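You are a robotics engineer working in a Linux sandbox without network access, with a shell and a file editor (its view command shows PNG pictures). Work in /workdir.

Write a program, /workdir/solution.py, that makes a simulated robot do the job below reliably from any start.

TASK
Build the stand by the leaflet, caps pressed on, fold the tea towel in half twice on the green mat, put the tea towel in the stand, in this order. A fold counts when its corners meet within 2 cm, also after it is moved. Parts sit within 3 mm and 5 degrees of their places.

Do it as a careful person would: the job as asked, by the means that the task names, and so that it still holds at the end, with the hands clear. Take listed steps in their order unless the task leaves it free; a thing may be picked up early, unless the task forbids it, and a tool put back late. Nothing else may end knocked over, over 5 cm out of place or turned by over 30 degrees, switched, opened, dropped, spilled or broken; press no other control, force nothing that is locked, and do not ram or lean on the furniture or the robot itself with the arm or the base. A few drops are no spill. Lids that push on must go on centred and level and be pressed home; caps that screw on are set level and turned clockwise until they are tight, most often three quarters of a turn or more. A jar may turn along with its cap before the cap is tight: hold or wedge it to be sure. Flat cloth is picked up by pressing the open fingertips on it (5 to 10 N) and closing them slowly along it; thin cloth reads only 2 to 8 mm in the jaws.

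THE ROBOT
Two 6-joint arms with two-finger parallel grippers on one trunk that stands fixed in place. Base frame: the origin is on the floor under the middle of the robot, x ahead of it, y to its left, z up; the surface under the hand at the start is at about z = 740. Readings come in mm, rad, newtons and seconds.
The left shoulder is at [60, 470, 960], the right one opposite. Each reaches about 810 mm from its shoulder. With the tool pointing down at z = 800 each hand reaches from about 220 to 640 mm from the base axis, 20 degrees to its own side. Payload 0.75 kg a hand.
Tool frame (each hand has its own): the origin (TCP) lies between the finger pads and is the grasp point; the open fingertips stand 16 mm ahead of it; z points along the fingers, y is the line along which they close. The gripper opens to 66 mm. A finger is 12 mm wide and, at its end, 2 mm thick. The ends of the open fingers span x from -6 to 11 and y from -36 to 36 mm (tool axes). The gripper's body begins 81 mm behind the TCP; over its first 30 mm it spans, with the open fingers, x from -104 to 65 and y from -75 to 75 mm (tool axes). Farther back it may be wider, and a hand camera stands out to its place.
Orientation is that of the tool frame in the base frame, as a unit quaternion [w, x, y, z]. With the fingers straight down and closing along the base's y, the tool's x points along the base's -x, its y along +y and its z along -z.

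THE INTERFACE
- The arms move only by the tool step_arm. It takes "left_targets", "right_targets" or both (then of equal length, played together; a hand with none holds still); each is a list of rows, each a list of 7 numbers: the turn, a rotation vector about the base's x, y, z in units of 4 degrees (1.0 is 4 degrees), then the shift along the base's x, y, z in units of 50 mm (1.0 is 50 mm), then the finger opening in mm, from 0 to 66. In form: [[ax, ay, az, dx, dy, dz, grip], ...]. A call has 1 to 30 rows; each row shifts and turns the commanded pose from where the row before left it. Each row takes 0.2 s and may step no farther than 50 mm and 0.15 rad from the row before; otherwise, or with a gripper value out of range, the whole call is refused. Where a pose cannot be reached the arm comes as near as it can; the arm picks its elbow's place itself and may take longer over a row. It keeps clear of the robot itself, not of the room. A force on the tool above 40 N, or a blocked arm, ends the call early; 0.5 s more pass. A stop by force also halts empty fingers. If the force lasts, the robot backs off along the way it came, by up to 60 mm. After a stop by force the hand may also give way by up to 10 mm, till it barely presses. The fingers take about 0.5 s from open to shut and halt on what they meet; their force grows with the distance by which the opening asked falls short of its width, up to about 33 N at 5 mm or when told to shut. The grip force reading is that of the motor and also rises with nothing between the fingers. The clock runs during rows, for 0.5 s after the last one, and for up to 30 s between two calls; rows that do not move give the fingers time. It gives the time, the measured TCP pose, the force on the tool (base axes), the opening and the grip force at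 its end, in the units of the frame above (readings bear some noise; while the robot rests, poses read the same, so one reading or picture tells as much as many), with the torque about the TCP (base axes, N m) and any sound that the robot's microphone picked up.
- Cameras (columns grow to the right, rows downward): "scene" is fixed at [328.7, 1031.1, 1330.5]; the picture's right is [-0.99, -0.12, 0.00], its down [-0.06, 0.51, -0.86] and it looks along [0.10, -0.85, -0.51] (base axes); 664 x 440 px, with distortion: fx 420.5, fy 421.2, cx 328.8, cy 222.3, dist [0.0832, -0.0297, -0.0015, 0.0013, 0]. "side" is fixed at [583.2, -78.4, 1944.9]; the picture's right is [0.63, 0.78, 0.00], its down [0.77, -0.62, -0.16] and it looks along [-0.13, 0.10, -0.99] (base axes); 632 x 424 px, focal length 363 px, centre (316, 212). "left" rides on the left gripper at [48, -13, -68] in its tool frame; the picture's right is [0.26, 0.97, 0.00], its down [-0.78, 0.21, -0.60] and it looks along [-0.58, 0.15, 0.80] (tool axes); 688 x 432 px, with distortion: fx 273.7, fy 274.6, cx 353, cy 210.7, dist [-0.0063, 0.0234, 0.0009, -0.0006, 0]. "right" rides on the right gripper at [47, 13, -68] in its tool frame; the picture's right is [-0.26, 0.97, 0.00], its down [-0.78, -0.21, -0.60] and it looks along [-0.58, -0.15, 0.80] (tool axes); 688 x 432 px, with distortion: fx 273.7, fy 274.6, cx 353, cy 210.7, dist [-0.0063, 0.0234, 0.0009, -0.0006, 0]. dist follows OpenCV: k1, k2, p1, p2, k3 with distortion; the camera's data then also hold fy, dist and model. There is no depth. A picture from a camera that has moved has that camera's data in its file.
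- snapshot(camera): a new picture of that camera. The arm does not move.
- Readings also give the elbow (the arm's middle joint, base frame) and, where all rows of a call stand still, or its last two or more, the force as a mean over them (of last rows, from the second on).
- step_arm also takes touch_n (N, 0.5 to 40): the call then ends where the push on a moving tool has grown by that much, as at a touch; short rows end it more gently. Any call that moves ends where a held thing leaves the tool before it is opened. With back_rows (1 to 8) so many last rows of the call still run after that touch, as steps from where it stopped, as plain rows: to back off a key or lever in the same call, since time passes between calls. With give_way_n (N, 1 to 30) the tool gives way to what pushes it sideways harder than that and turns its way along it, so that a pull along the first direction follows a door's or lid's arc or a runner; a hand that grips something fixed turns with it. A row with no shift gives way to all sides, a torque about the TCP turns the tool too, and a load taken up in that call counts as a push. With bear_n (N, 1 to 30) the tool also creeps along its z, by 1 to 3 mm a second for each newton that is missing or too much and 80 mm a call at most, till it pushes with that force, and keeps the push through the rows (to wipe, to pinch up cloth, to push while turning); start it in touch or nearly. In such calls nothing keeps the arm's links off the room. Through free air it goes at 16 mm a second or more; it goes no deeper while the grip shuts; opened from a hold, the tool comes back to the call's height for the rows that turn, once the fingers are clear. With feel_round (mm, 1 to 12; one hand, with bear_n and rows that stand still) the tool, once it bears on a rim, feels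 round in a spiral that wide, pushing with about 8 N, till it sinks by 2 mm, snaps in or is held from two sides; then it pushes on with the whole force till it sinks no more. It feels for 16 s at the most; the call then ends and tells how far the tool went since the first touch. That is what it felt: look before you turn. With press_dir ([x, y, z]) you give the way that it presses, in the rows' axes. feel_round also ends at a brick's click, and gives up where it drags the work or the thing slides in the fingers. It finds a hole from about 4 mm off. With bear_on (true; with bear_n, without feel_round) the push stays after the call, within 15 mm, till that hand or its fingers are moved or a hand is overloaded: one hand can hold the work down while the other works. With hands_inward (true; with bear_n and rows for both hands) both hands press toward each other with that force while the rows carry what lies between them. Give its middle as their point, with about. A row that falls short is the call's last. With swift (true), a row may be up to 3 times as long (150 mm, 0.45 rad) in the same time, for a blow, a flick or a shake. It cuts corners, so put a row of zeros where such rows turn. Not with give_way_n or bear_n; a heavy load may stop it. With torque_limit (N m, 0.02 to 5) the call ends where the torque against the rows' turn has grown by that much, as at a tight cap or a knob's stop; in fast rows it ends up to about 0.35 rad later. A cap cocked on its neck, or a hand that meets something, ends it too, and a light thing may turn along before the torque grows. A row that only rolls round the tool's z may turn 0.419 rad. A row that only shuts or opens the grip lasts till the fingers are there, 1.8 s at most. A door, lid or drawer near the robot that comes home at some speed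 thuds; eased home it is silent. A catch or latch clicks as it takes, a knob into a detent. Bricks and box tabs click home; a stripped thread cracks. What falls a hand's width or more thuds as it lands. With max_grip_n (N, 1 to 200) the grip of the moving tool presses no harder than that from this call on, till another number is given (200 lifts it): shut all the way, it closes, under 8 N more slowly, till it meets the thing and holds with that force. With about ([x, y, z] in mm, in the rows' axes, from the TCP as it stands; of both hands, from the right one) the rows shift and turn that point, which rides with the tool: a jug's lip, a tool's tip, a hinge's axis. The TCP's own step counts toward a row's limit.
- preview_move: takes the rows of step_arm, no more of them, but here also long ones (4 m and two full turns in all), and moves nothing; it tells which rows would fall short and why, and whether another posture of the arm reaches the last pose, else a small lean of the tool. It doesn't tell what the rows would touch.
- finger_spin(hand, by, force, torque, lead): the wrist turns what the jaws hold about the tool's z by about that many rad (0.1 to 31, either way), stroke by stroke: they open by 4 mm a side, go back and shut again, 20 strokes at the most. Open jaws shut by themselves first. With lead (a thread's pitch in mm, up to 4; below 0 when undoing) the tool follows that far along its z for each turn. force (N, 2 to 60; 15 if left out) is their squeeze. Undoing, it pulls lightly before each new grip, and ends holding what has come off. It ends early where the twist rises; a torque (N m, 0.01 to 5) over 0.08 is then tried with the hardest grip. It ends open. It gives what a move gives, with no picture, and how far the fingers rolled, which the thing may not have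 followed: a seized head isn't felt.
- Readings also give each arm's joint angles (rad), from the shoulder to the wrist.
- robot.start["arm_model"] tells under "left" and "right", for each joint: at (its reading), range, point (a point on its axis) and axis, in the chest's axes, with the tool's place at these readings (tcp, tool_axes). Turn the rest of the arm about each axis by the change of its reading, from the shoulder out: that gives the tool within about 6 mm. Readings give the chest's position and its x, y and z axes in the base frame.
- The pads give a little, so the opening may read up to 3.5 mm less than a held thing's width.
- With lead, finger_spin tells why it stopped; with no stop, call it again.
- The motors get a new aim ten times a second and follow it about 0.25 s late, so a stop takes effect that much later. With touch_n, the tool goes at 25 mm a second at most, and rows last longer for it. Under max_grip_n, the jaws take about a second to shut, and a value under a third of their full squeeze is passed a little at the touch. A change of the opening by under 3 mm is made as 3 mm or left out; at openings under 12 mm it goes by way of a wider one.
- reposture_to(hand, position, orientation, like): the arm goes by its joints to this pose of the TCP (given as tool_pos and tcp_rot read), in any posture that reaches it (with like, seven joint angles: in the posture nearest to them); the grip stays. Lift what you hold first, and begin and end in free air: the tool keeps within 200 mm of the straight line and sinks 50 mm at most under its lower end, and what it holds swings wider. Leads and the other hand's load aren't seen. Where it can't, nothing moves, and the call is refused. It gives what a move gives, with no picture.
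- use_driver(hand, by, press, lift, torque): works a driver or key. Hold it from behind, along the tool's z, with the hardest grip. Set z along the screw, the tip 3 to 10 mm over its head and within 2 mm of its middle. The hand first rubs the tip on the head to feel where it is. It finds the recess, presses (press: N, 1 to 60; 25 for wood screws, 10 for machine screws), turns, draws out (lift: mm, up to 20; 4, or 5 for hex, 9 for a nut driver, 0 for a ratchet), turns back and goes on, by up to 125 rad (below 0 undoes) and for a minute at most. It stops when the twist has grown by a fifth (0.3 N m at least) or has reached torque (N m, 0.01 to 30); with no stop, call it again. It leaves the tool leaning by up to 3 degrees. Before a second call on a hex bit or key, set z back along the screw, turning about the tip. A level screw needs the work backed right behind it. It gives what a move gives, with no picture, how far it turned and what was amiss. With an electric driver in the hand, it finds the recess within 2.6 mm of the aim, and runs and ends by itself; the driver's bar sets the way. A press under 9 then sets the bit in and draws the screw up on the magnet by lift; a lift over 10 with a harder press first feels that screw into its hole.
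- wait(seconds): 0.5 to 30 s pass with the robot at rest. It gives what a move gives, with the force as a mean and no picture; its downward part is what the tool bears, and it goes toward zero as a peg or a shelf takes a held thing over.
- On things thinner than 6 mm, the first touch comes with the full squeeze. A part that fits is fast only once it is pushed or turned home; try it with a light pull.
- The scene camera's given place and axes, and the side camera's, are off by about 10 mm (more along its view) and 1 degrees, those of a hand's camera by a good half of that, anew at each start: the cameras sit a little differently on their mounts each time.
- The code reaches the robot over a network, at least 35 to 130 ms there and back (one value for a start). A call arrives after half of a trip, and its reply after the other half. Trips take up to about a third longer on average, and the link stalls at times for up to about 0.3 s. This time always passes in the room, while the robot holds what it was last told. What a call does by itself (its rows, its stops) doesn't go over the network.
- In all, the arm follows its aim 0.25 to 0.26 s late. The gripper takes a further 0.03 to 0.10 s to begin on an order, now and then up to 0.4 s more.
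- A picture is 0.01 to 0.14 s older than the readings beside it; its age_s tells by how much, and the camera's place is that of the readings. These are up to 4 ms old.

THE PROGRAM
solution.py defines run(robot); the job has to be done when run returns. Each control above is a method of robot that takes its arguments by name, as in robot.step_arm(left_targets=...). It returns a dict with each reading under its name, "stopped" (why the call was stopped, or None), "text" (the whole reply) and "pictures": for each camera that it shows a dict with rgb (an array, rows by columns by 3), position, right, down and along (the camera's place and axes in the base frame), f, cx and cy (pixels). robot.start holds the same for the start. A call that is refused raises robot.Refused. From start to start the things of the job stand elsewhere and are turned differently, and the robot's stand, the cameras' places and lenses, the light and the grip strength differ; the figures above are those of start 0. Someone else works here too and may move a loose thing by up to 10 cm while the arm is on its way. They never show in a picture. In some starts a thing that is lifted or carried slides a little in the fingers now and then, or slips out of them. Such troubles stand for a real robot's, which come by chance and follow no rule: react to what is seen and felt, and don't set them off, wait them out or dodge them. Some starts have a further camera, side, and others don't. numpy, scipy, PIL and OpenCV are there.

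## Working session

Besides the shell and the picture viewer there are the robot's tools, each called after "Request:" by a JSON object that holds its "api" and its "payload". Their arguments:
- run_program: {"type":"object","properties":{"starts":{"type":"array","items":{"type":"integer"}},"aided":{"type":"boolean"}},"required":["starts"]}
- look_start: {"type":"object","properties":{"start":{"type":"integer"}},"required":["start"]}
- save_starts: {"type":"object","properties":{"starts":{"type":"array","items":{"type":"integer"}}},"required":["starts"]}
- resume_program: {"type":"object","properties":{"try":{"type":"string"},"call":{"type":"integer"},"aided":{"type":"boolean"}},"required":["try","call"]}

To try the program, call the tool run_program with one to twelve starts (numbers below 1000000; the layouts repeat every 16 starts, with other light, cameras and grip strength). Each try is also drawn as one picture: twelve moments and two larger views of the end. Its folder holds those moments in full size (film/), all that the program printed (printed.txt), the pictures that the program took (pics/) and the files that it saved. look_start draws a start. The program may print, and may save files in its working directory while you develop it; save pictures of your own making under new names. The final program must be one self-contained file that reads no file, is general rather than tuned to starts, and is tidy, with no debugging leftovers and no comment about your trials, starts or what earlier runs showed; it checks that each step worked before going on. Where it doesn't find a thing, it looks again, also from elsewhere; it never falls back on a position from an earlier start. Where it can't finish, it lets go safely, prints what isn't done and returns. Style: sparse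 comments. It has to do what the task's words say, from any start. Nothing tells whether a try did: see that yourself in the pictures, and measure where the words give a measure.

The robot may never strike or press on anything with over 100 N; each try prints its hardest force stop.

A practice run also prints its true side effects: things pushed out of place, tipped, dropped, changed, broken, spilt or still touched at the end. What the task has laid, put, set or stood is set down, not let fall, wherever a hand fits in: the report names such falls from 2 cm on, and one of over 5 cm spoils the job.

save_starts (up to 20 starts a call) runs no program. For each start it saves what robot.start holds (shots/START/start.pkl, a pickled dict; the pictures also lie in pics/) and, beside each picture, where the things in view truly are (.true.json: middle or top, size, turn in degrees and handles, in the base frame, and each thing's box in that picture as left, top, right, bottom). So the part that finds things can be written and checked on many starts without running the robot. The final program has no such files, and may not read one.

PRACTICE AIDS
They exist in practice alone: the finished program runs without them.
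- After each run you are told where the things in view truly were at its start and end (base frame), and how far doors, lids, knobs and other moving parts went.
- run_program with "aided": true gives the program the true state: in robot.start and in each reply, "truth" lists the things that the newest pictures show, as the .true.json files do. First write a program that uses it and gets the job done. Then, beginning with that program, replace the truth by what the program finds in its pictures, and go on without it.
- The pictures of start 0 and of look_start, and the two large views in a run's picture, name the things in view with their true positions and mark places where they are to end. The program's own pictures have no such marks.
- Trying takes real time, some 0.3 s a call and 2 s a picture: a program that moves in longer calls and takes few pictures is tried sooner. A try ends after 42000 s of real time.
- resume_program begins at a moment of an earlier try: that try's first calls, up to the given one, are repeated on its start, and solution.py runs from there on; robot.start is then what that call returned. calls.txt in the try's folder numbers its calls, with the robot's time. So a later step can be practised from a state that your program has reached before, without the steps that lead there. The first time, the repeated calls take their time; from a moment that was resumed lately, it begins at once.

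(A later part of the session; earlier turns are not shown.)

```bash
cd /workdir/dev && cat > t81.py <<'E'
# jog passes: measured shortfall against the truth: RUNS
import re,sys,glob,numpy as np
for r in sys.argv[1:]:
  for d in sorted(glob.glob(f'/workdir/runs/{r}*')):
    L=open(d+'/log.txt').read().split('\n'); out=d.split('/')[-1][9:]
    for a,b in zip(L,L[1:]):
        if a.startswith('OPEN') and b.startswith('PEEK'):
            c=np.array(eval(b.split()[3])); q=(c[[3,2,1]]-c[0])
            out+=f" |{float(a.split()[-1]):4.1f}: "+(f"{q[0,1]}" if a.split()[1]=='2' else f"{q[0,1]} {q[1,1]} {q[2,1]} z{q[2,2]}")
    if '|' in out: print(out)
E
python3 t81.py 133 127; grep -n "def shortfall" -A32 ../src/e_find.py; grep -n "def find_towel_in" -A22 ../src/e_find.py; grep -n "class ClothView" -A62 ../src/e_find.py; cat t77.py
```

```text
176 | 1.5: -3 |16.5: -3 5 -11 z10 |13.5: -3 5 -7 z6 |11.5: -3 5 -7 z12 | 9.5: -3 5 -6 z11
177 | 5.5: -7 | 0.5: -4 |14.5: -4 -6 -19 z10 | 6.5: -2 -4 -11 z10
178 | 3.5: -5 |15.5: -5 -4 -17 z9 | 7.5: -3 -2 -9 z9
179 |14.5: -16 | 6.5: -10 | 7.5: -10 | 6.5: -10 |21.5: -10 -4 -25 z10 |10.5: -8 0 -13 z13 |10.5: -9 -1 -14 z13 | 9.5: -8 -1 -12 z12
180 | 5.5: -7 |-1.5: 3 |18.5: 3 8 -12 z9 |13.5: 5 7 -8 z11 |11.5: 5 7 -6 z11 |10.5: 5 7 -6 z13
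182 | 3.5: -5 | 0.5: -2 15 13 z2
185 | 6.5: -8 | 5.5: -7 | 5.5: -7 |-1.5: 5 |27.5: 2 1 -27 z9 |15.5: 5 3 -15 z12 | 9.5: 5 4 -7 z12 | 9.5: 4 4 -7 z10
190 | 8.5: -10 | 4.5: -6 | 4.5: -7 | 4.5: -6 |14.5: -7 8 -5 z8 |10.5: -6 9 -1 z9 | 8.5: -7 9 0 z7 | 6.5: -6 10 2 z8
191 | 7.5: -9 | 5.5: -8 |-0.5: 1 |16.5: 1 3 -14 z10 |10.5: 2 4 -7 z10 |10.5: 3 4 -8 z11 | 9.5: 3 5 -7 z11
161 | 8.5: -11 | 5.5: -6 |18.5: -8 0 -20 z9 |13.5: -3 12 -3 z11 | 5.5: -3 9 3 z11
162 |-0.5: 1 | 5.5: 0 -5 -7 z8
163 | 0.5: -4 |15.5: 2 -4 -15 z6 | 4.5: 3 -1 -3 z9
164 | 4.5: -5 | 9.5: -2 12 5 z10 | 3.5: -3 12 8 z9
166 |10.5: -11 | 5.5: -7 |21.5: -7 17 -4 z10 |13.5: -8 18 1 z13 | 0.5: -8 16 13 z12
168 | 3.5: -3 |10.5: -3 -1 -11 z9 | 5.5: -3 -1 -7 z10
169 | 8.5: -10 | 1.5: -4 |15.5: -5 8 -7 z7 | 6.5: -5 9 1 z8 | 6.5: -5 9 0 z14 | 4.5: -5 8 4 z10
172 | 0.5: -1 |17.5: 0 17 -5 z15 |13.5: -1 13 -7 z18 |13.5: 0 15 -6 z15 |14.5: -1 15 -6 z16
173 | 4.5: -7 |11.5: -9 -6 -15 z4 |-0.5: -7 -2 -2 z6
336:    def shortfall(self, corner):
337-        """Where along the y of a corner the pile ends, and how far its top layer, told by the red band, stops short of that."""
338-        along, found = np.arange(-95.0, 30), []
339-        for inset in (14, 24, 34):
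340-            spots = apply(corner, np.stack(np.broadcast_arrays(np.arange(-3.0, 4)[:, None] - inset, along, 3.0), -1))
341-            colours = self.shots[0].colour_at(spots)
342-            cloth = np.flatnonzero(np.isin(colours, (PALE, RED, WOOD)).mean(0) > 0.5)
343-            band = np.flatnonzero(np.convolve((colours == RED).mean(0), np.ones(8), 'valid') > 6.8)
344-            if len(cloth) and len(band):
345-                end = along[cloth[np.argmax(np.r_[np.diff(cloth), 99] > 8)]]
346-                found.append((end, end - along[band[0]] - BAND))
347-        return max(found, key=lambda pair: pair[1]) if found else (0, np.inf)
278:def find_towel_in(stand, shots):
279-    """The folded towel on the stand's floor, which is greyer than it, and how well it fits."""
280-    chart, merits = Chart(stand[:2, 3] - 210, stand[:2, 3] + 210, 2.0), 0
281-    for shot in shots:
282-        red, _, blue = (cv2.GaussianBlur(channel, (0, 0), 1) for channel in shot.tinted())
283-        cloth = (shot.colours == RED) | (shot.colours == PALE) & (red > 1.115 * blue)
284-        merits += lookup((2.0 * cloth - 1) * shot.clear, chart.pixels(shot, BASE + 6))
285-    pose, share = best_rectangle(chart, np.clip(merits, -1, 1), *FOLDED, 20, 2.0)
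286-    return raised(pose if pose[:3, 0] @ stand[:3, 1] > 0 else pose @ HALF_TURN, BASE + 1), share
287-
288-
289-class ClothView:
290-    """Tells cloth from what it lies on in some pictures. Poses of cloth are level."""
291-
292-    def __init__(self, shots, mat):
293-        self.shots, self.mat = shots, mat
294-
295-    def merits(self, chart):
296-        colours = chart.colours(self.shots, CLOTH)
297-        cloth = np.isin(colours, (PALE, RED)) | on_mat(chart, self.mat, 6) & np.isin(colours, (WOOD, DARK))
298-        return np.select([cloth, colours == UNSEEN], [1, 0], -1).astype(np.float32)
299-
300-    def whole(self, half):
289:class ClothView:
290-    """Tells cloth from what it lies on in some pictures. Poses of cloth are level."""
291-
292-    def __init__(self, shots, mat):
293-        self.shots, self.mat = shots, mat
294-
295-    def merits(self, chart):
296-        colours = chart.colours(self.shots, CLOTH)
297-        cloth = np.isin(colours, (PALE, RED)) | on_mat(chart, self.mat, 6) & np.isin(colours, (WOOD, DARK))
298-        return np.select([cloth, colours == UNSEEN], [1, 0], -1).astype(np.float32)
299-
300-    def whole(self, half):
301-        """The rectangle of cloth with these half sizes, x pointing away from the robot, and how well it fits."""
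302-        chart = Chart((150, -480), (780, 460), 3.0)
303-        pose, share = best_rectangle(chart, self.merits(chart), *half, 24, 2.0)
304-        return raised(pose, CLOTH), share
305-
306-    def corner(self, guess, side, legs, reach, turns=12):
307-        """The corner near guess, where the edge that x points out of meets the one on the given side, and how clear it is.
308-
309-        legs are the lengths of the two edges to go by.
310-        """
311-        size = max(legs) + 1.5 * reach + 10
312-        chart, peaks = Chart(guess[:2, 3] - size, guess[:2, 3] + size, 1.0), []
313-        merits = self.merits(chart)
314-        x, y = np.meshgrid(*[np.arange(-leg - reach - 6, reach + 7) for leg in legs[::-1]], indexing='ij')
315-        spots, near = np.stack([x + 0.5, side * (y + 0.5), 0 * x], -1), np.maximum(np.abs(x), np.abs(y)) <= reach
316-        for turn in rad(np.arange(-turns, turns + 1, 1.5)):
317-            pose = guess @ frame(axes=rz(turn))
318-            seen = lookup(merits, chart.cells(apply(pose, spots - [0.5, side * 0.5, 0])), cv2.INTER_NEAREST)
319-            shares = []
320-            for axis, leg in enumerate(legs):
321-                steps = np.mean([(np.roll(seen, k, axis) > 0) & (np.roll(seen, -1 - k, axis) < 0) for k in range(5)], axis=0)
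322-                total = np.cumsum(steps, 1 - axis)
323-                shares.append((total - np.roll(total, leg, 1 - axis)) / leg)
324-            merit = np.sqrt(np.maximum(shares[0] * shares[1], 0)) * near
325-            peaks.append((merit.max(), pose @ frame(spots.reshape(-1, 3)[merit.argmax()])))
326-        share, pose = max(peaks, key=lambda peak: peak[0])
327-        return pose, share
328-
329-    def covered(self, corner, side):
330-        """For what length each edge of a corner, first the one that x points out of, borders on neither mat nor table."""
331-        chart, along = Chart(corner[:2, 3] - 100, corner[:2, 3] + 100, 1.0), np.arange(-80.0, 12)
332-        edges = [[[12, side * y, 0] for y in along], [[x, side * 12, 0] for x in along]]
333-        colours = lookup(chart.colours(self.shots, CLOTH), chart.cells(apply(corner, edges)), cv2.INTER_NEAREST)
334-        return np.isin(colours, (DARK, PALE)).sum(1)
335-
336-    def shortfall(self, corner):
337-        """Where along the y of a corner the pile ends, and how far its top layer, told by the red band, stops short of that."""
338-        along, found = np.arange(-95.0, 30), []
339-        for inset in (14, 24, 34):
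340-            spots = apply(corner, np.stack(np.broadcast_arrays(np.arange(-3.0, 4)[:, None] - inset, along, 3.0), -1))
341-            colours = self.shots[0].colour_at(spots)
342-            cloth = np.flatnonzero(np.isin(colours, (PALE, RED, WOOD)).mean(0) > 0.5)
343-            band = np.flatnonzero(np.convolve((colours == RED).mean(0), np.ones(8), 'valid') > 6.8)
344-            if len(cloth) and len(band):
345-                end = along[cloth[np.argmax(np.r_[np.diff(cloth), 99] > 8)]]
346-                found.append((end, end - along[band[0]] - BAND))
347-        return max(found, key=lambda pair: pair[1]) if found else (0, np.inf)
# peeks: RUN:tag[:cam] ...
from lib import *
import os
ims=[];lab=[]
for a in sys.argv[1:]:
    r,tag,*cam=a.split(':'); cam=cam[0] if cam else 'left'
    for tg in tag.split(','):
        E=[e for e in records(r,'peek') if e[1]==tg and e[2]==cam]
        if not E: continue
        im=E[-1][3]
        if 'B' in os.environ:
            b=eval(os.environ['B']); im=im[b[1]:b[3],b[0]:b[2]]
        ims.append(im); lab.append(f'{r} {tg}')
grid(ims,cols=int(os.environ.get('COLS',2)),labels=lab,scale=float(os.environ.get('S',0.8)))
```

```bash
cd /workdir/dev && S=0.62 COLS=3 python3 t77.py 133_start180:jogged,stow,stowed 133_start185:jogged,stow,stowed 133_start177:jogged,stow,stowed
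```

```text
(no output)
```

View /workdir/view/a.png

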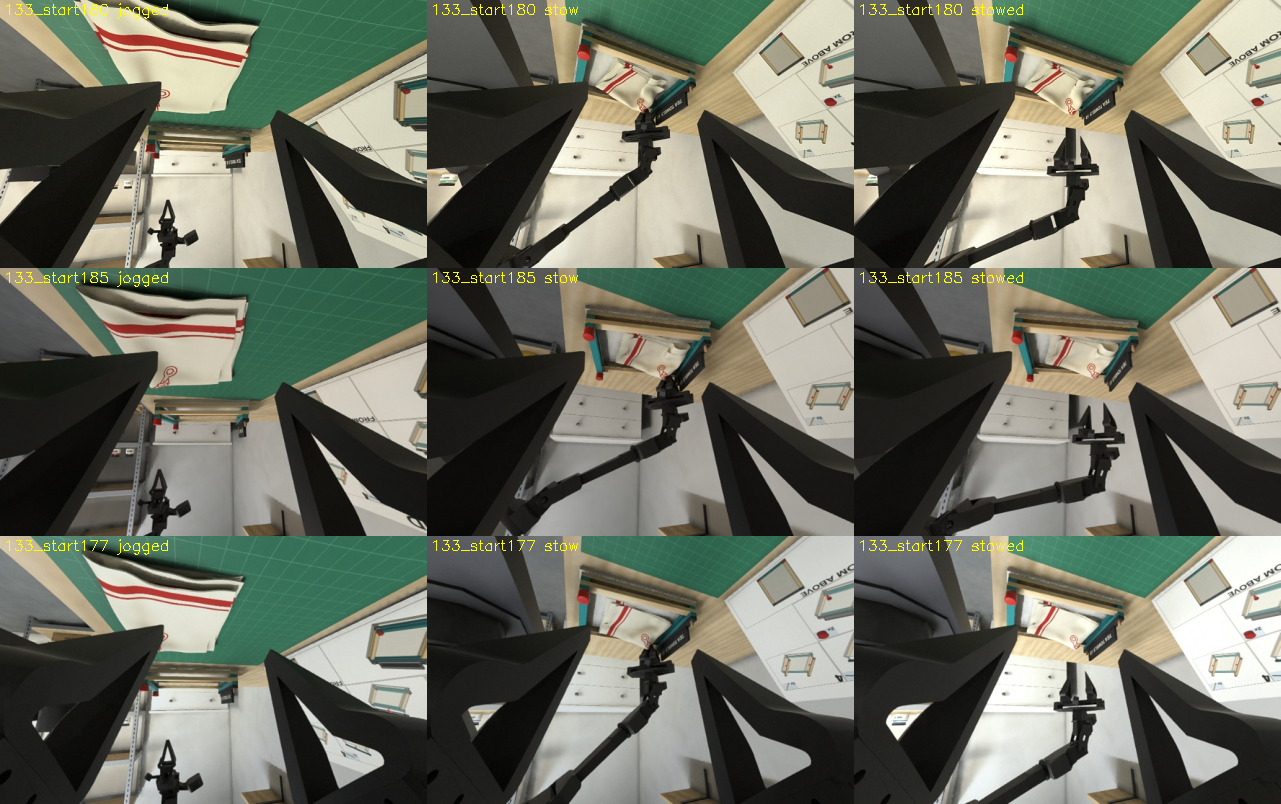

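```bash
cd /workdir/dev && cat t68.py; sed -n 1,60p lib.py
```

```text
from lib import *
import os
ims=[];lab=[]
for a in sys.argv[1:]:
    r,tag,k=a.split(':')
    S=[s for s in shots(r,tag,tint=False) if s.tag==tag]
    for i in k.split(','):
        ims.append(S[int(i)].rgb); lab.append(f'{r} {tag} {i}')
grid(ims,cols=int(os.environ.get('COLS',2)),labels=lab,scale=float(os.environ.get('S',0.8)))
import sys,glob,types,pickle,numpy as np,cv2
sol=types.ModuleType('sol'); sys.modules['sol']=sol
exec(compile(''.join(open(f).read() for f in sorted(glob.glob('/workdir/src/*.py'))),'/workdir/dev/_all.py','exec'),sol.__dict__)
open('/workdir/dev/_all.py','w').write(''.join(open(f).read() for f in sorted(glob.glob('/workdir/src/*.py'))))
from sol import *
np.set_printoptions(precision=2,suppress=True,linewidth=200)
def start(s): return pickle.load(open(f'/workdir/shots/{s%16}/start.pkl','rb'))
def rundir(r): return glob.glob(f'/workdir/runs/{r}')[0] if '/' not in r else r
def records(r,kind=None):
    out=[]
    with open(rundir(r)+'/log.pkl','rb') as f:
        while True:
            try: e=pickle.load(f)
            except Exception: break
            if kind is None or e[0]==kind:
                un=lambda x: x if x.ndim==3 else cv2.imdecode(x,1)[...,::-1].copy()
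                if e[0]=='shot': e[4]['rgb']=un(e[4]['rgb'])
                if e[0]=='peek': e=e[:3]+(un(e[3]),)
                out.append(e)
    return out
_S0=None
_T={}
def tints(r):
    if r not in _T:
        S=shots(r,'cal',False); _T[r]={}
        for h in ('left','right'):
            Q=[s for s in S if s.arm.name==h]
            if Q:
                for s in Q: s.arm=Q[0].arm
                balance(Q[0].arm,Q,np.array([430,0,741.])); _T[r][h]=Q[0].arm.tint
    return _T[r]
PAL=np.array([[0,0,0],[70,70,70],[255,0,0],[0,200,220],[0,130,0],[220,160,60],[255,255,255]],np.uint8)
def shots(r,tag=None,tint=True):
    global _S0
    _S0=_S0 or start(0); out=[]
    E=records(r,'shot'); last={e[3]:e[5] for e in E}
    for _,n,t,h,pic,err,mount,op,truth in E:
        if not err.any(): err=last[h]
        if tag is not None and not t.startswith(tag): continue
        a=Arm(h,_S0); a.errors=err; a.mount=mount; a.opening=op
        a.tint=[e for e in E if e[3]==h][-1][4]['tint'] if 'tint' in pic else tints(r).get(h,a.tint) if tint else a.tint
        s=Shot(pic,a); s.tag=t; s.n=n; s.truth=truth; out.append(s)
    return out
def grid(ims,fn='/workdir/view/a.png',cols=2,scale=1,labels=None):
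    ims=[np.ascontiguousarray(i if i.ndim==3 else np.dstack([i]*3)) for i in ims]
    if scale!=1: ims=[cv2.resize(i,None,fx=scale,fy=scale,interpolation=cv2.INTER_AREA if scale<1 else cv2.INTER_CUBIC) for i in ims]
    H=max(i.shape[0] for i in ims);W=max(i.shape[1] for i in ims)
    out=np.zeros((H*((len(ims)+cols-1)//cols),W*min(cols,len(ims)),3),np.uint8)
    for k,i in enumerate(ims):
        y,x=k//cols*H,k%cols*W; out[y:y+i.shape[0],x:x+i.shape[1]]=i
        if labels: cv2.putText(out,str(labels[k]),(x+3,y+14),0,0.5,(255,255,0),1)
    cv2.imwrite(fn,out[:,:,::-1])
def dots(im,uv,c=(0,255,0),r=1):
    for u in np.reshape(uv,(-1,2)):
        if np.abs(u).max()<3000: cv2.circle(im,(int(round(u[0]*16)),int(round(u[1]*16))),int(r*16),c,-1,cv2.LINE_AA,4)
def truth_things(s):
    import json
    seen={}
    for f in glob.glob(f'/workdir/shots/{s%16}/pics/*.true.json'):
        for t in json.load(open(f))['things']: seen[(t['name'],tuple(t.get('centre',t.get('top'))))]=t
```

```bash
cd /workdir/dev && cat > t82.py <<'E'
# top views of the stand after the stow, in the stand's frame (x up): RUN:i ...
from lib import *
import os
ims=[];lab=[]
for a in sys.argv[1:]:
    r,k=a.split(':'); st=records(r,'stand')[-1][2]
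    S=shots(r,os.environ.get('T','stowed'))
    for i in k.split(','):
        s=S[int(i)]; px=float(os.environ.get('PX',1.0))
        x,y=np.meshgrid(np.arange(160,-160,-px),np.arange(140,-150,-px),indexing='ij')
        uv=s.project(apply(st,np.stack([x,y,0*x+7],-1))).astype(np.float32)
        ims.append(cv2.remap(s.rgb,uv[...,0],uv[...,1],cv2.INTER_CUBIC)); lab.append(f'{r} {i}')
grid(ims,cols=int(os.environ.get('COLS',5)),labels=lab)
E
grep -n "    def " ../src/c_shot.py | head -30; python3 t82.py 133_start176:0 133_start179:0 133_start177:0,2 133_start178:0 133_start180:0,2 133_start185:0,2 133_start191:2
```

```text
15:    def __init__(self, picture, arm):
25:    def locate(self):
29:    def beside_fingers(self):
37:    def cover(self, solids, pose):
47:    def without(self, solids, pose):
54:    def tinted(self):
60:    def colours(self):
71:    def colour_at(self, points):
74:    def project(self, points):
87:    def rays(self, pixels):
91:    def on_plane(self, pixels, z):
106:    def __init__(self, low, high, cell):
110:    def pixels(self, shot, z):
113:    def colours(self, shots, z):
123:    def place(self, cells):
126:    def cells(self, points):
199:    def misfit(x):
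```

View /workdir/view/a.png

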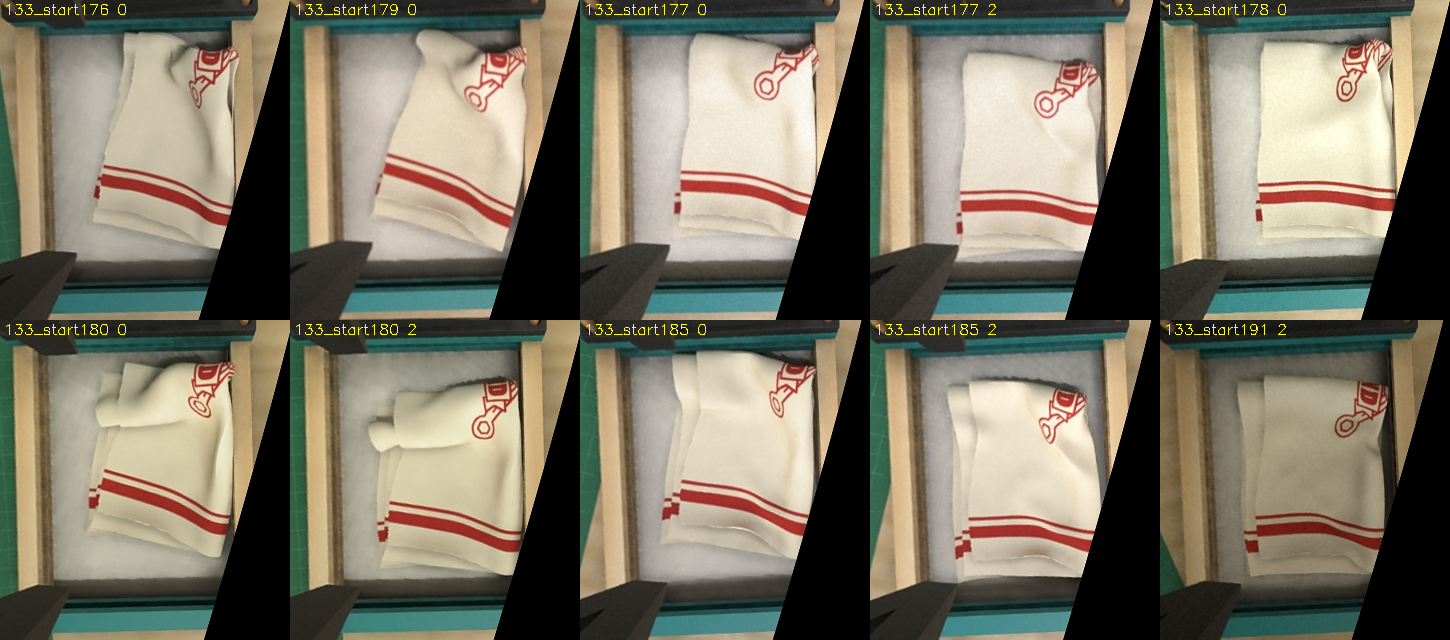

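```bash
cd /workdir/dev && cat > t83.py <<'E'
# top views of the mat from hand shots (x up): RUN:tag:i,j ...
from lib import *
import os
ims=[];lab=[]
for a in sys.argv[1:]:
    r,*specs=a.split(':'); A=shots(r)
    for tag,k in zip(specs[::2],specs[1::2]):
      S=[s for s in A if s.tag==tag]
      for i in k.split(','):
        s=S[int(i)]; px=float(os.environ.get('PX',1.2)); h=float(os.environ.get('H',150))
        c=s.on_plane(np.array([[353.,130.]]),741)[0]
        if s.truth and os.environ.get('MID','1')=='1':
            for t in s.truth:
                if t['name']=='tea towel': c=np.array(t['centre'],float)
        x,y=np.meshgrid(np.arange(h,-h,-px),np.arange(1.4*h,-1.4*h,-px),indexing='ij')
        uv=s.project(np.stack([x+c[0],y+c[1],0*x+744],-1)).astype(np.float32)
        ims.append(cv2.remap(s.rgb,uv[...,0],uv[...,1],cv2.INTER_CUBIC)); lab.append(f'{r[9:]} {tag} {i}')
grid(ims,cols=int(os.environ.get('COLS',4)),labels=lab)
E
H=140 python3 t83.py 133_start185:end:0,1,2:folded:0 133_start191:end:0,1,2:folded:0 133_start178:end:0,1,2:folded:0
```

```text
(no output)
```

View /workdir/view/a.png

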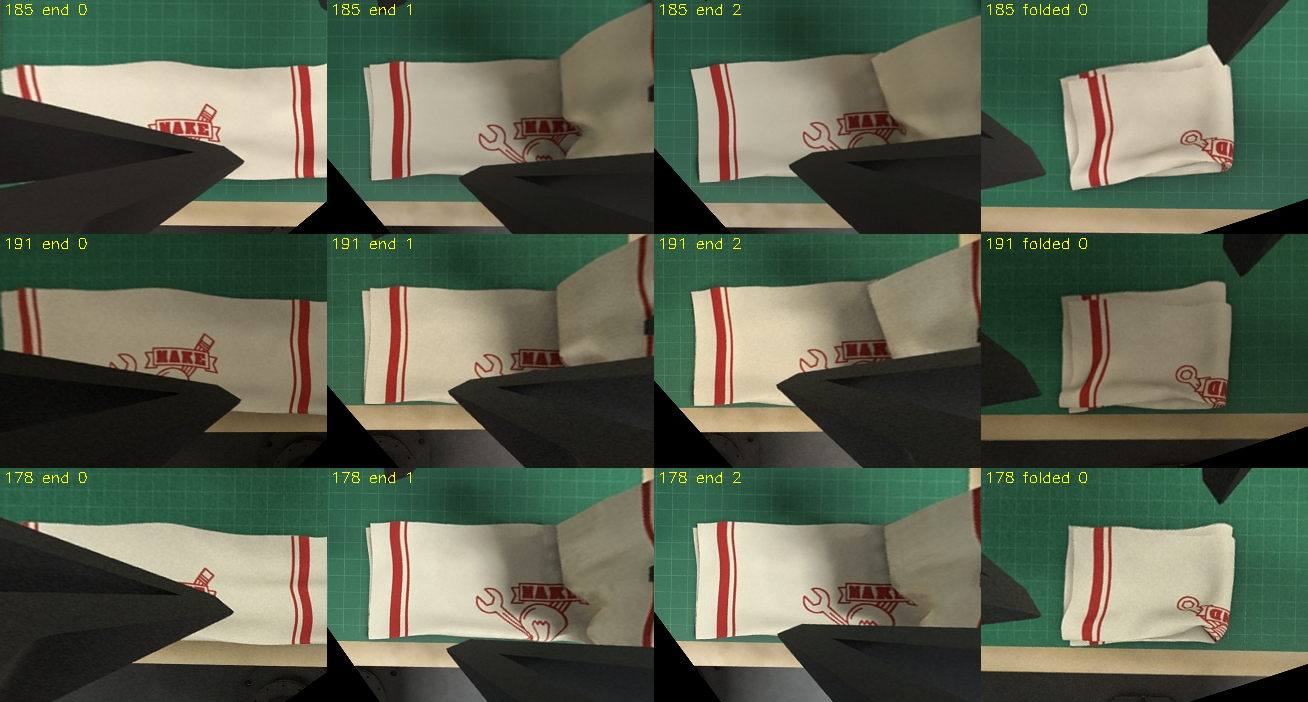

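```bash
cd /workdir/dev && cat t75.py | head -40; python3 t75.py 133 127 | cut -c1-260
```

```text
import re,sys,glob,numpy as np
def nums(l): return [float(x) for x in re.findall(r'-?\d+\.?\d*(?:e[-+]\d+)?',l)]
for r in sys.argv[1:]:
  for d in sorted(glob.glob(f'/workdir/runs/{r}*')):
    L=open(d+'/log.txt').read().split('\n')
    pk=lambda tag:[np.array(eval(l.split()[3]),float) for l in L if re.match(rf'PEEK \d+ {tag} ',l)]
    if not pk('done'): continue
    out=f"{d[-12:]:12s}"
    e=pk('end')[0]; s=pk('scooped')[-1]
    pr=nums([l for l in L if l.startswith('PRESSED')][-1]); sc=[nums(l) for l in L if l.startswith('SCOOP ')]
    out+=f" Ry {e[2,1]-e[1,1]:3.0f} pr {pr[1]:5.1f} n{len(sc)} op {sc[-1][1]:3.1f} lag {sc[-1][6]:5.1f} | scooped L3 {s[2,1]-e[2,1]:3.0f} z{s[2,2]-741:3.0f} L4 {s[1,1]-e[1,1]:3.0f} z{s[1,2]-741:3.0f}"
    for tag in ('low','left'):
        c=pk(tag)[-1]; out+=f" | {tag} {c[2,1]-c[0,1]:4.0f} z{c[2,2]-741:3.0f}"
    out+=' | comb '+' '.join(f"{c[2,1]-c[0,1]:3.0f}" for c in pk('combed'))
    out+=f" L1mv {pk('done')[-1][0,1]-pk('low')[-1][0,1]:2.0f} L4 {pk('done')[-1][1,1]-pk('done')[-1][0,1]:3.0f}"
    print(out)
133_start176 Ry   5 pr  -1.1 n1 op 3.5 lag  -2.4 | scooped L3  29 z 12 L4  28 z 10 | low  -72 z 24 | left    3 z 13 | comb   4   5   5 L1mv -2 L4 -11
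133_start177 Ry   4 pr  -0.6 n1 op 4.1 lag  -2.6 | scooped L3  18 z 16 L4  24 z 14 | low  -79 z 30 | left   -7 z 10 | comb  -6  -5  -6 L1mv  1 L4 -19
133_start178 Ry   3 pr   0.4 n1 op 3.0 lag  -2.2 | scooped L3  25 z 14 L4  21 z  7 | low  -77 z 22 | left   -6 z 16 | comb  -5  -3  -4 L1mv  0 L4 -17
133_start179 Ry  -3 pr  -0.7 n2 op 3.2 lag  -3.7 | scooped L3  18 z  6 L4  18 z  6 | low  -86 z  7 | left   -1 z  5 | comb  -1  -1  -2 L1mv -5 L4 -25
133_start180 Ry   1 pr  -0.6 n1 op 3.5 lag  -1.9 | scooped L3  26 z 17 L4  28 z 16 | low  -78 z 25 | left  -53 z 25 | comb   8   9   8 L1mv -3 L4 -12
133_start182 Ry   0 pr   0.3 n1 op 4.8 lag  -2.7 | scooped L3  30 z 32 L4  27 z 16 | low  -82 z 41 | left  -53 z 33 | comb  15  15  15 L1mv -4 L4  13
133_start185 Ry   6 pr  -0.6 n1 op 3.4 lag  -1.3 | scooped L3  17 z  1 L4  24 z  0 | low  -76 z 19 | left    2 z  4 | comb   1   1   1 L1mv -7 L4 -27
133_start190 Ry   2 pr   1.9 n1 op 3.1 lag  -2.1 | scooped L3  20 z  3 L4  23 z  0 | low  -72 z 13 | left  -67 z  8 | comb   7   8   8 L1mv  1 L4  -5
133_start191 Ry   1 pr   1.6 n1 op 3.2 lag  -2.7 | scooped L3  31 z  7 L4  24 z  6 | low  -75 z 24 | left    8 z 10 | comb   4   5   4 L1mv  0 L4 -14
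127_start161 Ry  -1 pr   1.3 n1 op 2.9 lag  -2.6 | scooped L3  23 z 15 L4  15 z  0 | low  -67 z 23 | left    5 z 13 | comb   0   0   0 L1mv  1 L4 -20
127_start162 Ry  12 pr  -1.2 n2 op 4.1 lag  -1.2 | scooped L3  13 z 29 L4  26 z 24 | low  -64 z 32 | left   -5 z  6 | comb  -5  -5  -5 L1mv  0 L4  -7
127_start163 Ry   9 pr   0.6 n1 op 4.4 lag  -2.6 | scooped L3  12 z 15 L4  22 z 14 | low  -71 z 21 | left   -7 z 12 | comb  -4  -4  -4 L1mv -5 L4 -15
127_start164 Ry   0 pr   1.3 n1 op 3.2 lag  -2.5 | scooped L3  22 z 16 L4  22 z 11 | low  -76 z 22 | left  -59 z 14 | comb  12  12  12 L1mv -12 L4   5
127_start166 Ry  -1 pr   0.3 n1 op 3.1 lag  -3.1 | scooped L3  22 z  6 L4  19 z  4 | low  -73 z 11 | left  -74 z  7 | comb  16  17  17 L1mv -8 L4  -4
127_start168 Ry   2 pr   0.7 n1 op 3.7 lag  -3.0 | scooped L3  23 z 22 L4  13 z  8 | low  -71 z 29 | left  -50 z 27 | comb   0   0   0 L1mv  1 L4 -11
127_start169 Ry   1 pr   2.8 n1 op 3.0 lag  -2.6 | scooped L3  18 z  7 L4  19 z  6 | low  -72 z 15 | left    8 z  9 | comb   8   9   8 L1mv  1 L4  -7
127_start172 Ry   9 pr   0.4 n1 op 4.4 lag  -4.0 | scooped L3   7 z  0 L4  23 z  0 | low  -76 z  6 | left  -56 z 18 | comb  16  17  17 L1mv  1 L4  -5
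127_start173 Ry   5 pr  -0.0 n1 op 3.9 lag  -2.1 | scooped L3  18 z  8 L4  20 z  9 | low  -73 z 27 | left   -6 z 10 | comb  -5  -5  -6 L1mv -14 L4 -15
```

```bash
cd /workdir/dev && ./lg.sh "JOG|left the tool|OPEN" 133_start185 133_start191 | cut -c1-130; python3 - <<'E'
from lib import *
r='133_start185'
S=shots(r,'jog'); E=records(r,'step'); a=S[0].arm
for s in S[1:3]:
    for e in E:
        if s.n-4<=e[1]<=s.n+1:
            n,aim,read,f=e[2][0][:4]
            print(e[1],apply(a.fk(aim+a.offsets(aim)),TIP*UP),apply(a.fk(read+a.offsets(read)),TIP*UP),f)
    print('shot',s.n,apply(s.tool,TIP*UP))
grid([s.rgb[60:300,190:510] for s in S[:6]],cols=3,labels=[s.n for s in S],scale=1.2)
E
```

```text
== 133_start185
   STOP stopped in row 3 (right hand): it sank and bears again, or is held from two sides; the commanded pose is now the measured 
OPEN 2 [472.47  93.32] 0.91 short 6.5
JOG [-1.05 -5.12 -0.23] 0.0 16.3
OPEN 2 [472.52  95.87] 0.91 short 5.5
JOG [-1.39 -5.17 -0.19] 0.0 15.5
OPEN 2 [473.24  94.46] 0.88 short 5.5
   STOP stopped in row 9 (left hand): the held thing left the tool; the commanded pose is now the measured one []
JOG [ 0.88 -0.2  -0.31] 0.0 16.2
OPEN 2 [471.06  97.58] 0.91 short -1.5
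OPEN 4 [471.72  89.75] 0.88 short 27.5
JOG [-3.   -7.61  0.3 ] 0.0 21.4
OPEN 4 [466.81  99.36] 0.89 short 15.5
JOG [-1.64 -6.12 -0.04] 0.0 20.2
OPEN 4 [465.67 101.64] 0.87 short 9.5
JOG [-0.15 -5.85  0.07] 0.0 21.3
OPEN 4 [467.03 102.45] 0.86 short 9.5
== 133_start191
   STOP stopped in row 6 (right hand): the held thing left the tool; the commanded pose is now the measured one []
TROUBLE 209 a move was stopped: stopped in row 6 (right hand): the held thing left the tool; the commanded pose is now the measure
   STOP stopped in row 3 (right hand): it sank and bears again, or is held from two sides; the commanded pose is now the measured 
OPEN 2 [454.65 115.04] 0.91 short 7.5
JOG [ 0.17 -5.79  0.81] 0.0 16.2
OPEN 2 [453.97 116.47] 0.9 short 5.5
   STOP stopped in row 9 (left hand): the held thing left the tool; the commanded pose is now the measured one []
JOG [-0.42 -3.22  0.73] 0.0 15.2
OPEN 2 [455.4  117.15] 0.92 short -0.5
OPEN 4 [459.23 121.04] 0.94 short 16.5
JOG [-0.78 -7.02  0.87] 0.0 20.2
OPEN 4 [457.63 122.42] 0.93 short 10.5
JOG [ 0.92 -4.87  1.  ] 0.0 20.2
OPEN 4 [456.73 127.87] 0.93 short 10.5
JOG [-0.98 -7.69  0.94] 0.0 21.1
OPEN 4 [457.2  128.39] 0.93 short 9.5
896 [462.53  80.03 779.53] [455.66  83.87 758.67] [ 5.2 -4.7 -2.4]
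897 [458.7   84.26 744.81] [453.73  86.03 741.14] [-5.7  3.2  7. ]
898 [452.81  89.87 731.37] [453.79  86.03 740.78] [-3.5  1.9 14.4]
899 [452.32  94.26 731.34] [453.89  82.53 740.8 ] [ 4.  -5.2 12.1]
901 [458.72  74.35 825.83] [452.22  83.65 799.86] [ 0.3 -0.8 -1.6]
shot 900 [453.56  82.85 740.62]
912 [461.54  80.9  747.17] [457.62  81.73 741.44] [-1.8  1.9  3.2]
913 [453.55  88.46 731.33] [457.51  82.19 740.86] [ 1.2 -1.2 11.9]
914 [453.06  92.86 731.3 ] [457.    85.86 740.88] [ 2.3 -1.   4. ]
917 [466.27  82.6  825.71] [456.18  88.78 798.47] [-0.6  0.1 -1.3]
shot 916 [456.64  86.23 740.56]
```

View /workdir/view/a.png

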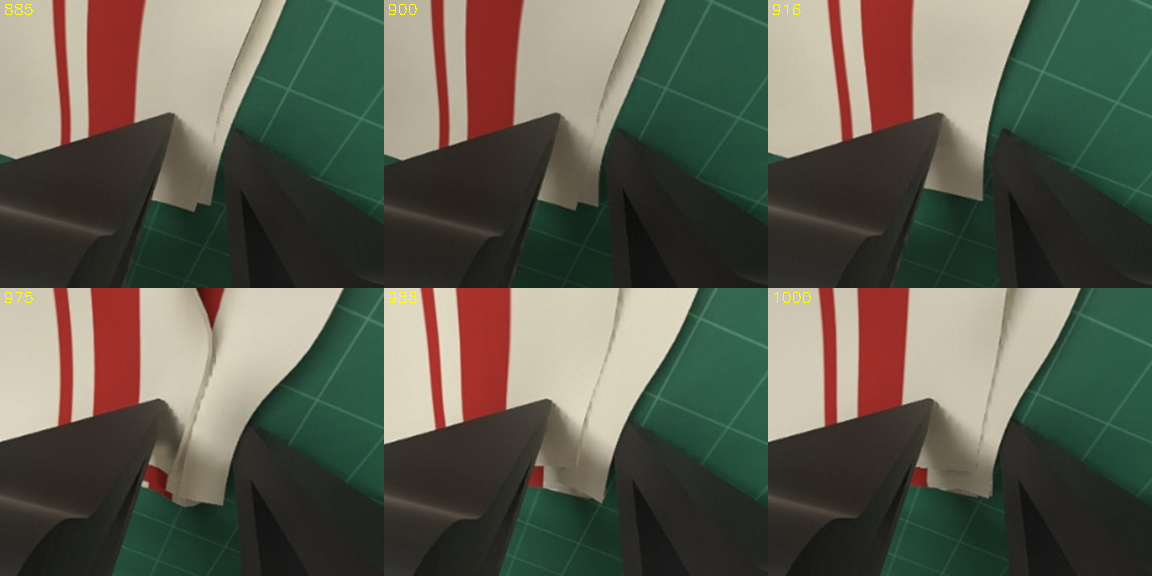

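```bash
cd /workdir && sed -n 1,130p src/c_shot.py; grep -n "^BAND\|^FOLDED\|^TOWEL\|^CLOTH\|^BASE\|WOOD_TOP =" src/*.py
```

```text
# ---------------------------------------------------------------- pictures

UNSEEN, DARK, RED, TEAL, GREEN, WOOD, PALE = range(7)
CREAM = np.array([1.04, 1.0, 0.89])
FINGER = (np.array([[8.5, 0, 16.5], [8.5, 2.5, 16.5], [-6.5, 0, 16], [-34, 8, -46], [-30, 10, -80],
                    [20, 24, -36], [16, 11, -21], [10, 60, -70]]),
          np.array([[17, 18, -29], [17, 45, -33], [14, 75, -44], [20, 10, -62], [10, 60, -70]]))


class Shot:
    """A picture of a hand camera, with the camera's calibrated pose."""

    def __init__(self, picture, arm):
        self.arm, self.opening = arm, arm.opening
        self.rgb = np.ascontiguousarray(picture['rgb'])
        self.lens = np.array([[picture['f'], 0, picture['cx']], [0, picture.get('fy', picture['f']), picture['cy']], [0, 0, 1]])
        self.dist = np.array(picture.get('dist', np.zeros(5)), float)
        self.read = arm.ik(camera_pose(picture) @ inverse(arm.mount))
        self.locate()
        self.smooth = cv2.GaussianBlur(self.rgb.astype(np.float32), (0, 0), 0.6)
        self.clear = self.beside_fingers()

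    def locate(self):
        self.camera = self.arm.true_camera(self.read)
        self.tool = self.arm.fk(self.read + self.arm.offsets(self.read))

    def beside_fingers(self):
        mask = np.ones(self.rgb.shape[:2], np.uint8)
        for hull, side in itertools.product(FINGER, (-1, 1)):
            local = apply(inverse(self.camera) @ self.tool, (hull + [0, self.opening / 2, 0]) * [1, side, 1])
            pixels = local[:, :2] / np.maximum(local[:, 2:], 2) * np.diag(self.lens)[:2] + self.lens[:2, 2]
            cv2.fillConvexPoly(mask, cv2.convexHull(pixels.round().astype(np.int32)), 0)
        return cv2.erode(mask, np.ones((5, 5)), borderValue=0)

    def cover(self, solids, pose):
        """The pixels that convex solids, each given by points on it, cover at pose."""
        mask = np.zeros_like(self.clear)
        for points in solids:
            points = apply(pose, points)
            ahead = points[(points - self.camera[:3, 3]) @ self.camera[:3, 2] > 10]
            if len(ahead):
                cv2.fillConvexPoly(mask, cv2.convexHull((8 * self.project(ahead)).round().astype(np.int32)), 1, shift=3)
        return mask

    def without(self, solids, pose):
        """The same picture with the pixels of those solids left out."""
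        other = copy.copy(self)
        other.clear = self.clear & (1 - cv2.dilate(self.cover(solids, pose), np.ones((15, 15))))
        other.__dict__.pop('colours', None)
        return other

    def tinted(self):
        """Red, green and blue without the colour cast; red that is burnt out is guessed from the other two."""
        red, green, blue = np.moveaxis(self.smooth * self.arm.tint + 1, -1, 0)
        return np.where(self.smooth[..., 0] > 243, np.maximum(red, green * np.sqrt(green / blue)), red), green, blue

    def colours(self):
        """The colour class of each pixel."""
        red, green, blue = self.tinted()
        bright = green > 0.5 * np.percentile(green[self.clear > 0], 95)
        warm, glare = np.log(red / blue), self.smooth[..., :2].min(2) > 235
        classes = np.select(
            [(red > 1.7 * green) & (red > 45), (red < 0.68 * green) & (blue > 0.87 * green) & (green > 30),
             (red < 0.72 * green) & (green > 30), (warm > 0.24) & (red > green) & (red > 60), bright & (red > 0.92 * green) | glare],
            [RED, TEAL, GREEN, WOOD, PALE], DARK)
        return classes.astype(np.uint8) * self.clear

    def colour_at(self, points):
        return lookup(self.colours, self.project(points), cv2.INTER_NEAREST)

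    def project(self, points):
        """Pixels of points in the base frame; far outside the picture for points beside or behind it."""
        local = (np.asarray(points, float) - self.camera[:3, 3]) @ self.camera[:3, :3]
        depth = np.maximum(local[..., 2], 1e-3)
        x, y = np.clip(local[..., 0] / depth, -3, 3), np.clip(local[..., 1] / depth, -3, 3)
        k1, k2, p1, p2, k3 = self.dist
        r2 = np.minimum(x * x + y * y, 3.0)
        radial = 1 + r2 * (k1 + r2 * (k2 + r2 * k3))
        u = x * radial + 2 * p1 * x * y + p2 * (r2 + 2 * x * x)
        v = y * radial + p1 * (r2 + 2 * y * y) + 2 * p2 * x * y
        pixels = np.stack([u * self.lens[0, 0] + self.lens[0, 2], v * self.lens[1, 1] + self.lens[1, 2]], -1)
        return np.where(local[..., 2:] > 1, pixels, -1e4)

    def rays(self, pixels):
        flat = cv2.undistortPoints(np.asarray(pixels, float).reshape(-1, 1, 2), self.lens, self.dist)[:, 0]
        return np.c_[flat, np.ones(len(flat))] @ self.camera[:3, :3].T

    def on_plane(self, pixels, z):
        rays = self.rays(pixels)
        return self.camera[:3, 3] + rays * ((z - self.camera[2, 3]) / np.minimum(rays[:, 2:], -1e-3))


def lookup(image, pixels, smooth=cv2.INTER_LINEAR):
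    """Values of an image at pixels of any shape; zero outside it."""
    grid = np.asarray(pixels, np.float32)
    flat = grid if grid.ndim == 3 else grid.reshape(-1, 1, 2)
    return cv2.remap(image, flat, None, smooth).reshape(grid.shape[:-1] + image.shape[2:])


class Chart:
    """A level grid of points, for seeing pictures as from straight above."""

    def __init__(self, low, high, cell):
        self.low, self.cell = np.array(low[:2], float), cell
        self.x, self.y = np.meshgrid(np.arange(low[0], high[0], cell), np.arange(low[1], high[1], cell))

    def pixels(self, shot, z):
        return shot.project(np.stack([self.x, self.y, np.full_like(self.x, z)], -1))

    def colours(self, shots, z):
        """Colour classes at height z, each from the picture that sees the spot best."""
        classes, best = np.zeros(self.x.shape, np.uint8), np.full(self.x.shape, np.inf)
        for shot in shots:
            x, y, height = shot.camera[:3, 3] - z * UP
            seen = lookup(shot.colours, self.pixels(shot, z), cv2.INTER_NEAREST)
            cost = np.where(seen > 0, ((self.x - x) ** 2 + (self.y - y) ** 2 + height ** 2) / height, np.inf)
            classes, best = np.where(cost < best, seen, classes), np.minimum(cost, best)
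        return classes

    def place(self, cells):
        return self.low + self.cell * np.asarray(cells, float)

    def cells(self, points):
        return (np.asarray(points, float)[..., :2] - self.low) / self.cell


# ---------------------------------------------------------------- self-calibration
src/c_shot.py:132:CLOTH = TABLE + 1.0
src/e_find.py:6:BASE, TRAY = TABLE + 12.0, TABLE + 9.0
src/e_find.py:7:DOWEL_X, DOWEL_Y, DOWEL, RED_TOP, WOOD_TOP = 130.0, 100.0, 3.95, 55.0, 67.0
src/e_find.py:10:BAND = 35.5
```

```bash
cd /workdir/dev && cat > t84.py <<'E'
from lib import *
ims=[];lab=[]
for r in sys.argv[1:]:
    st=records(r,'stand')[-1][2]; s=shots(r,'stowed')[1]
    x,y=np.meshgrid(np.arange(0,-140,-0.8),np.arange(110,-30,-0.8),indexing='ij')
    uv=s.project(apply(st,np.stack([x,y,0*x+4],-1))).astype(np.float32)
    red,_,blue=(cv2.GaussianBlur(c,(0,0),1) for c in s.tinted())
    w=cv2.applyColorMap(np.clip(np.log(red/blue)/0.3*255,0,255).astype(np.uint8),cv2.COLORMAP_JET)[...,::-1].copy()
    ims+= [np.vstack([cv2.remap(s.rgb,uv,None,1),cv2.remap(w,uv,None,1),PAL[cv2.remap(s.colours,uv,None,0)]])]; lab.append(r[9:])
grid(ims,cols=9,labels=lab)
E
python3 t84.py 133_start176 133_start177 133_start178 133_start179 133_start180 133_start182 133_start185 133_start190 133_start191
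```

```text
(no output)
```

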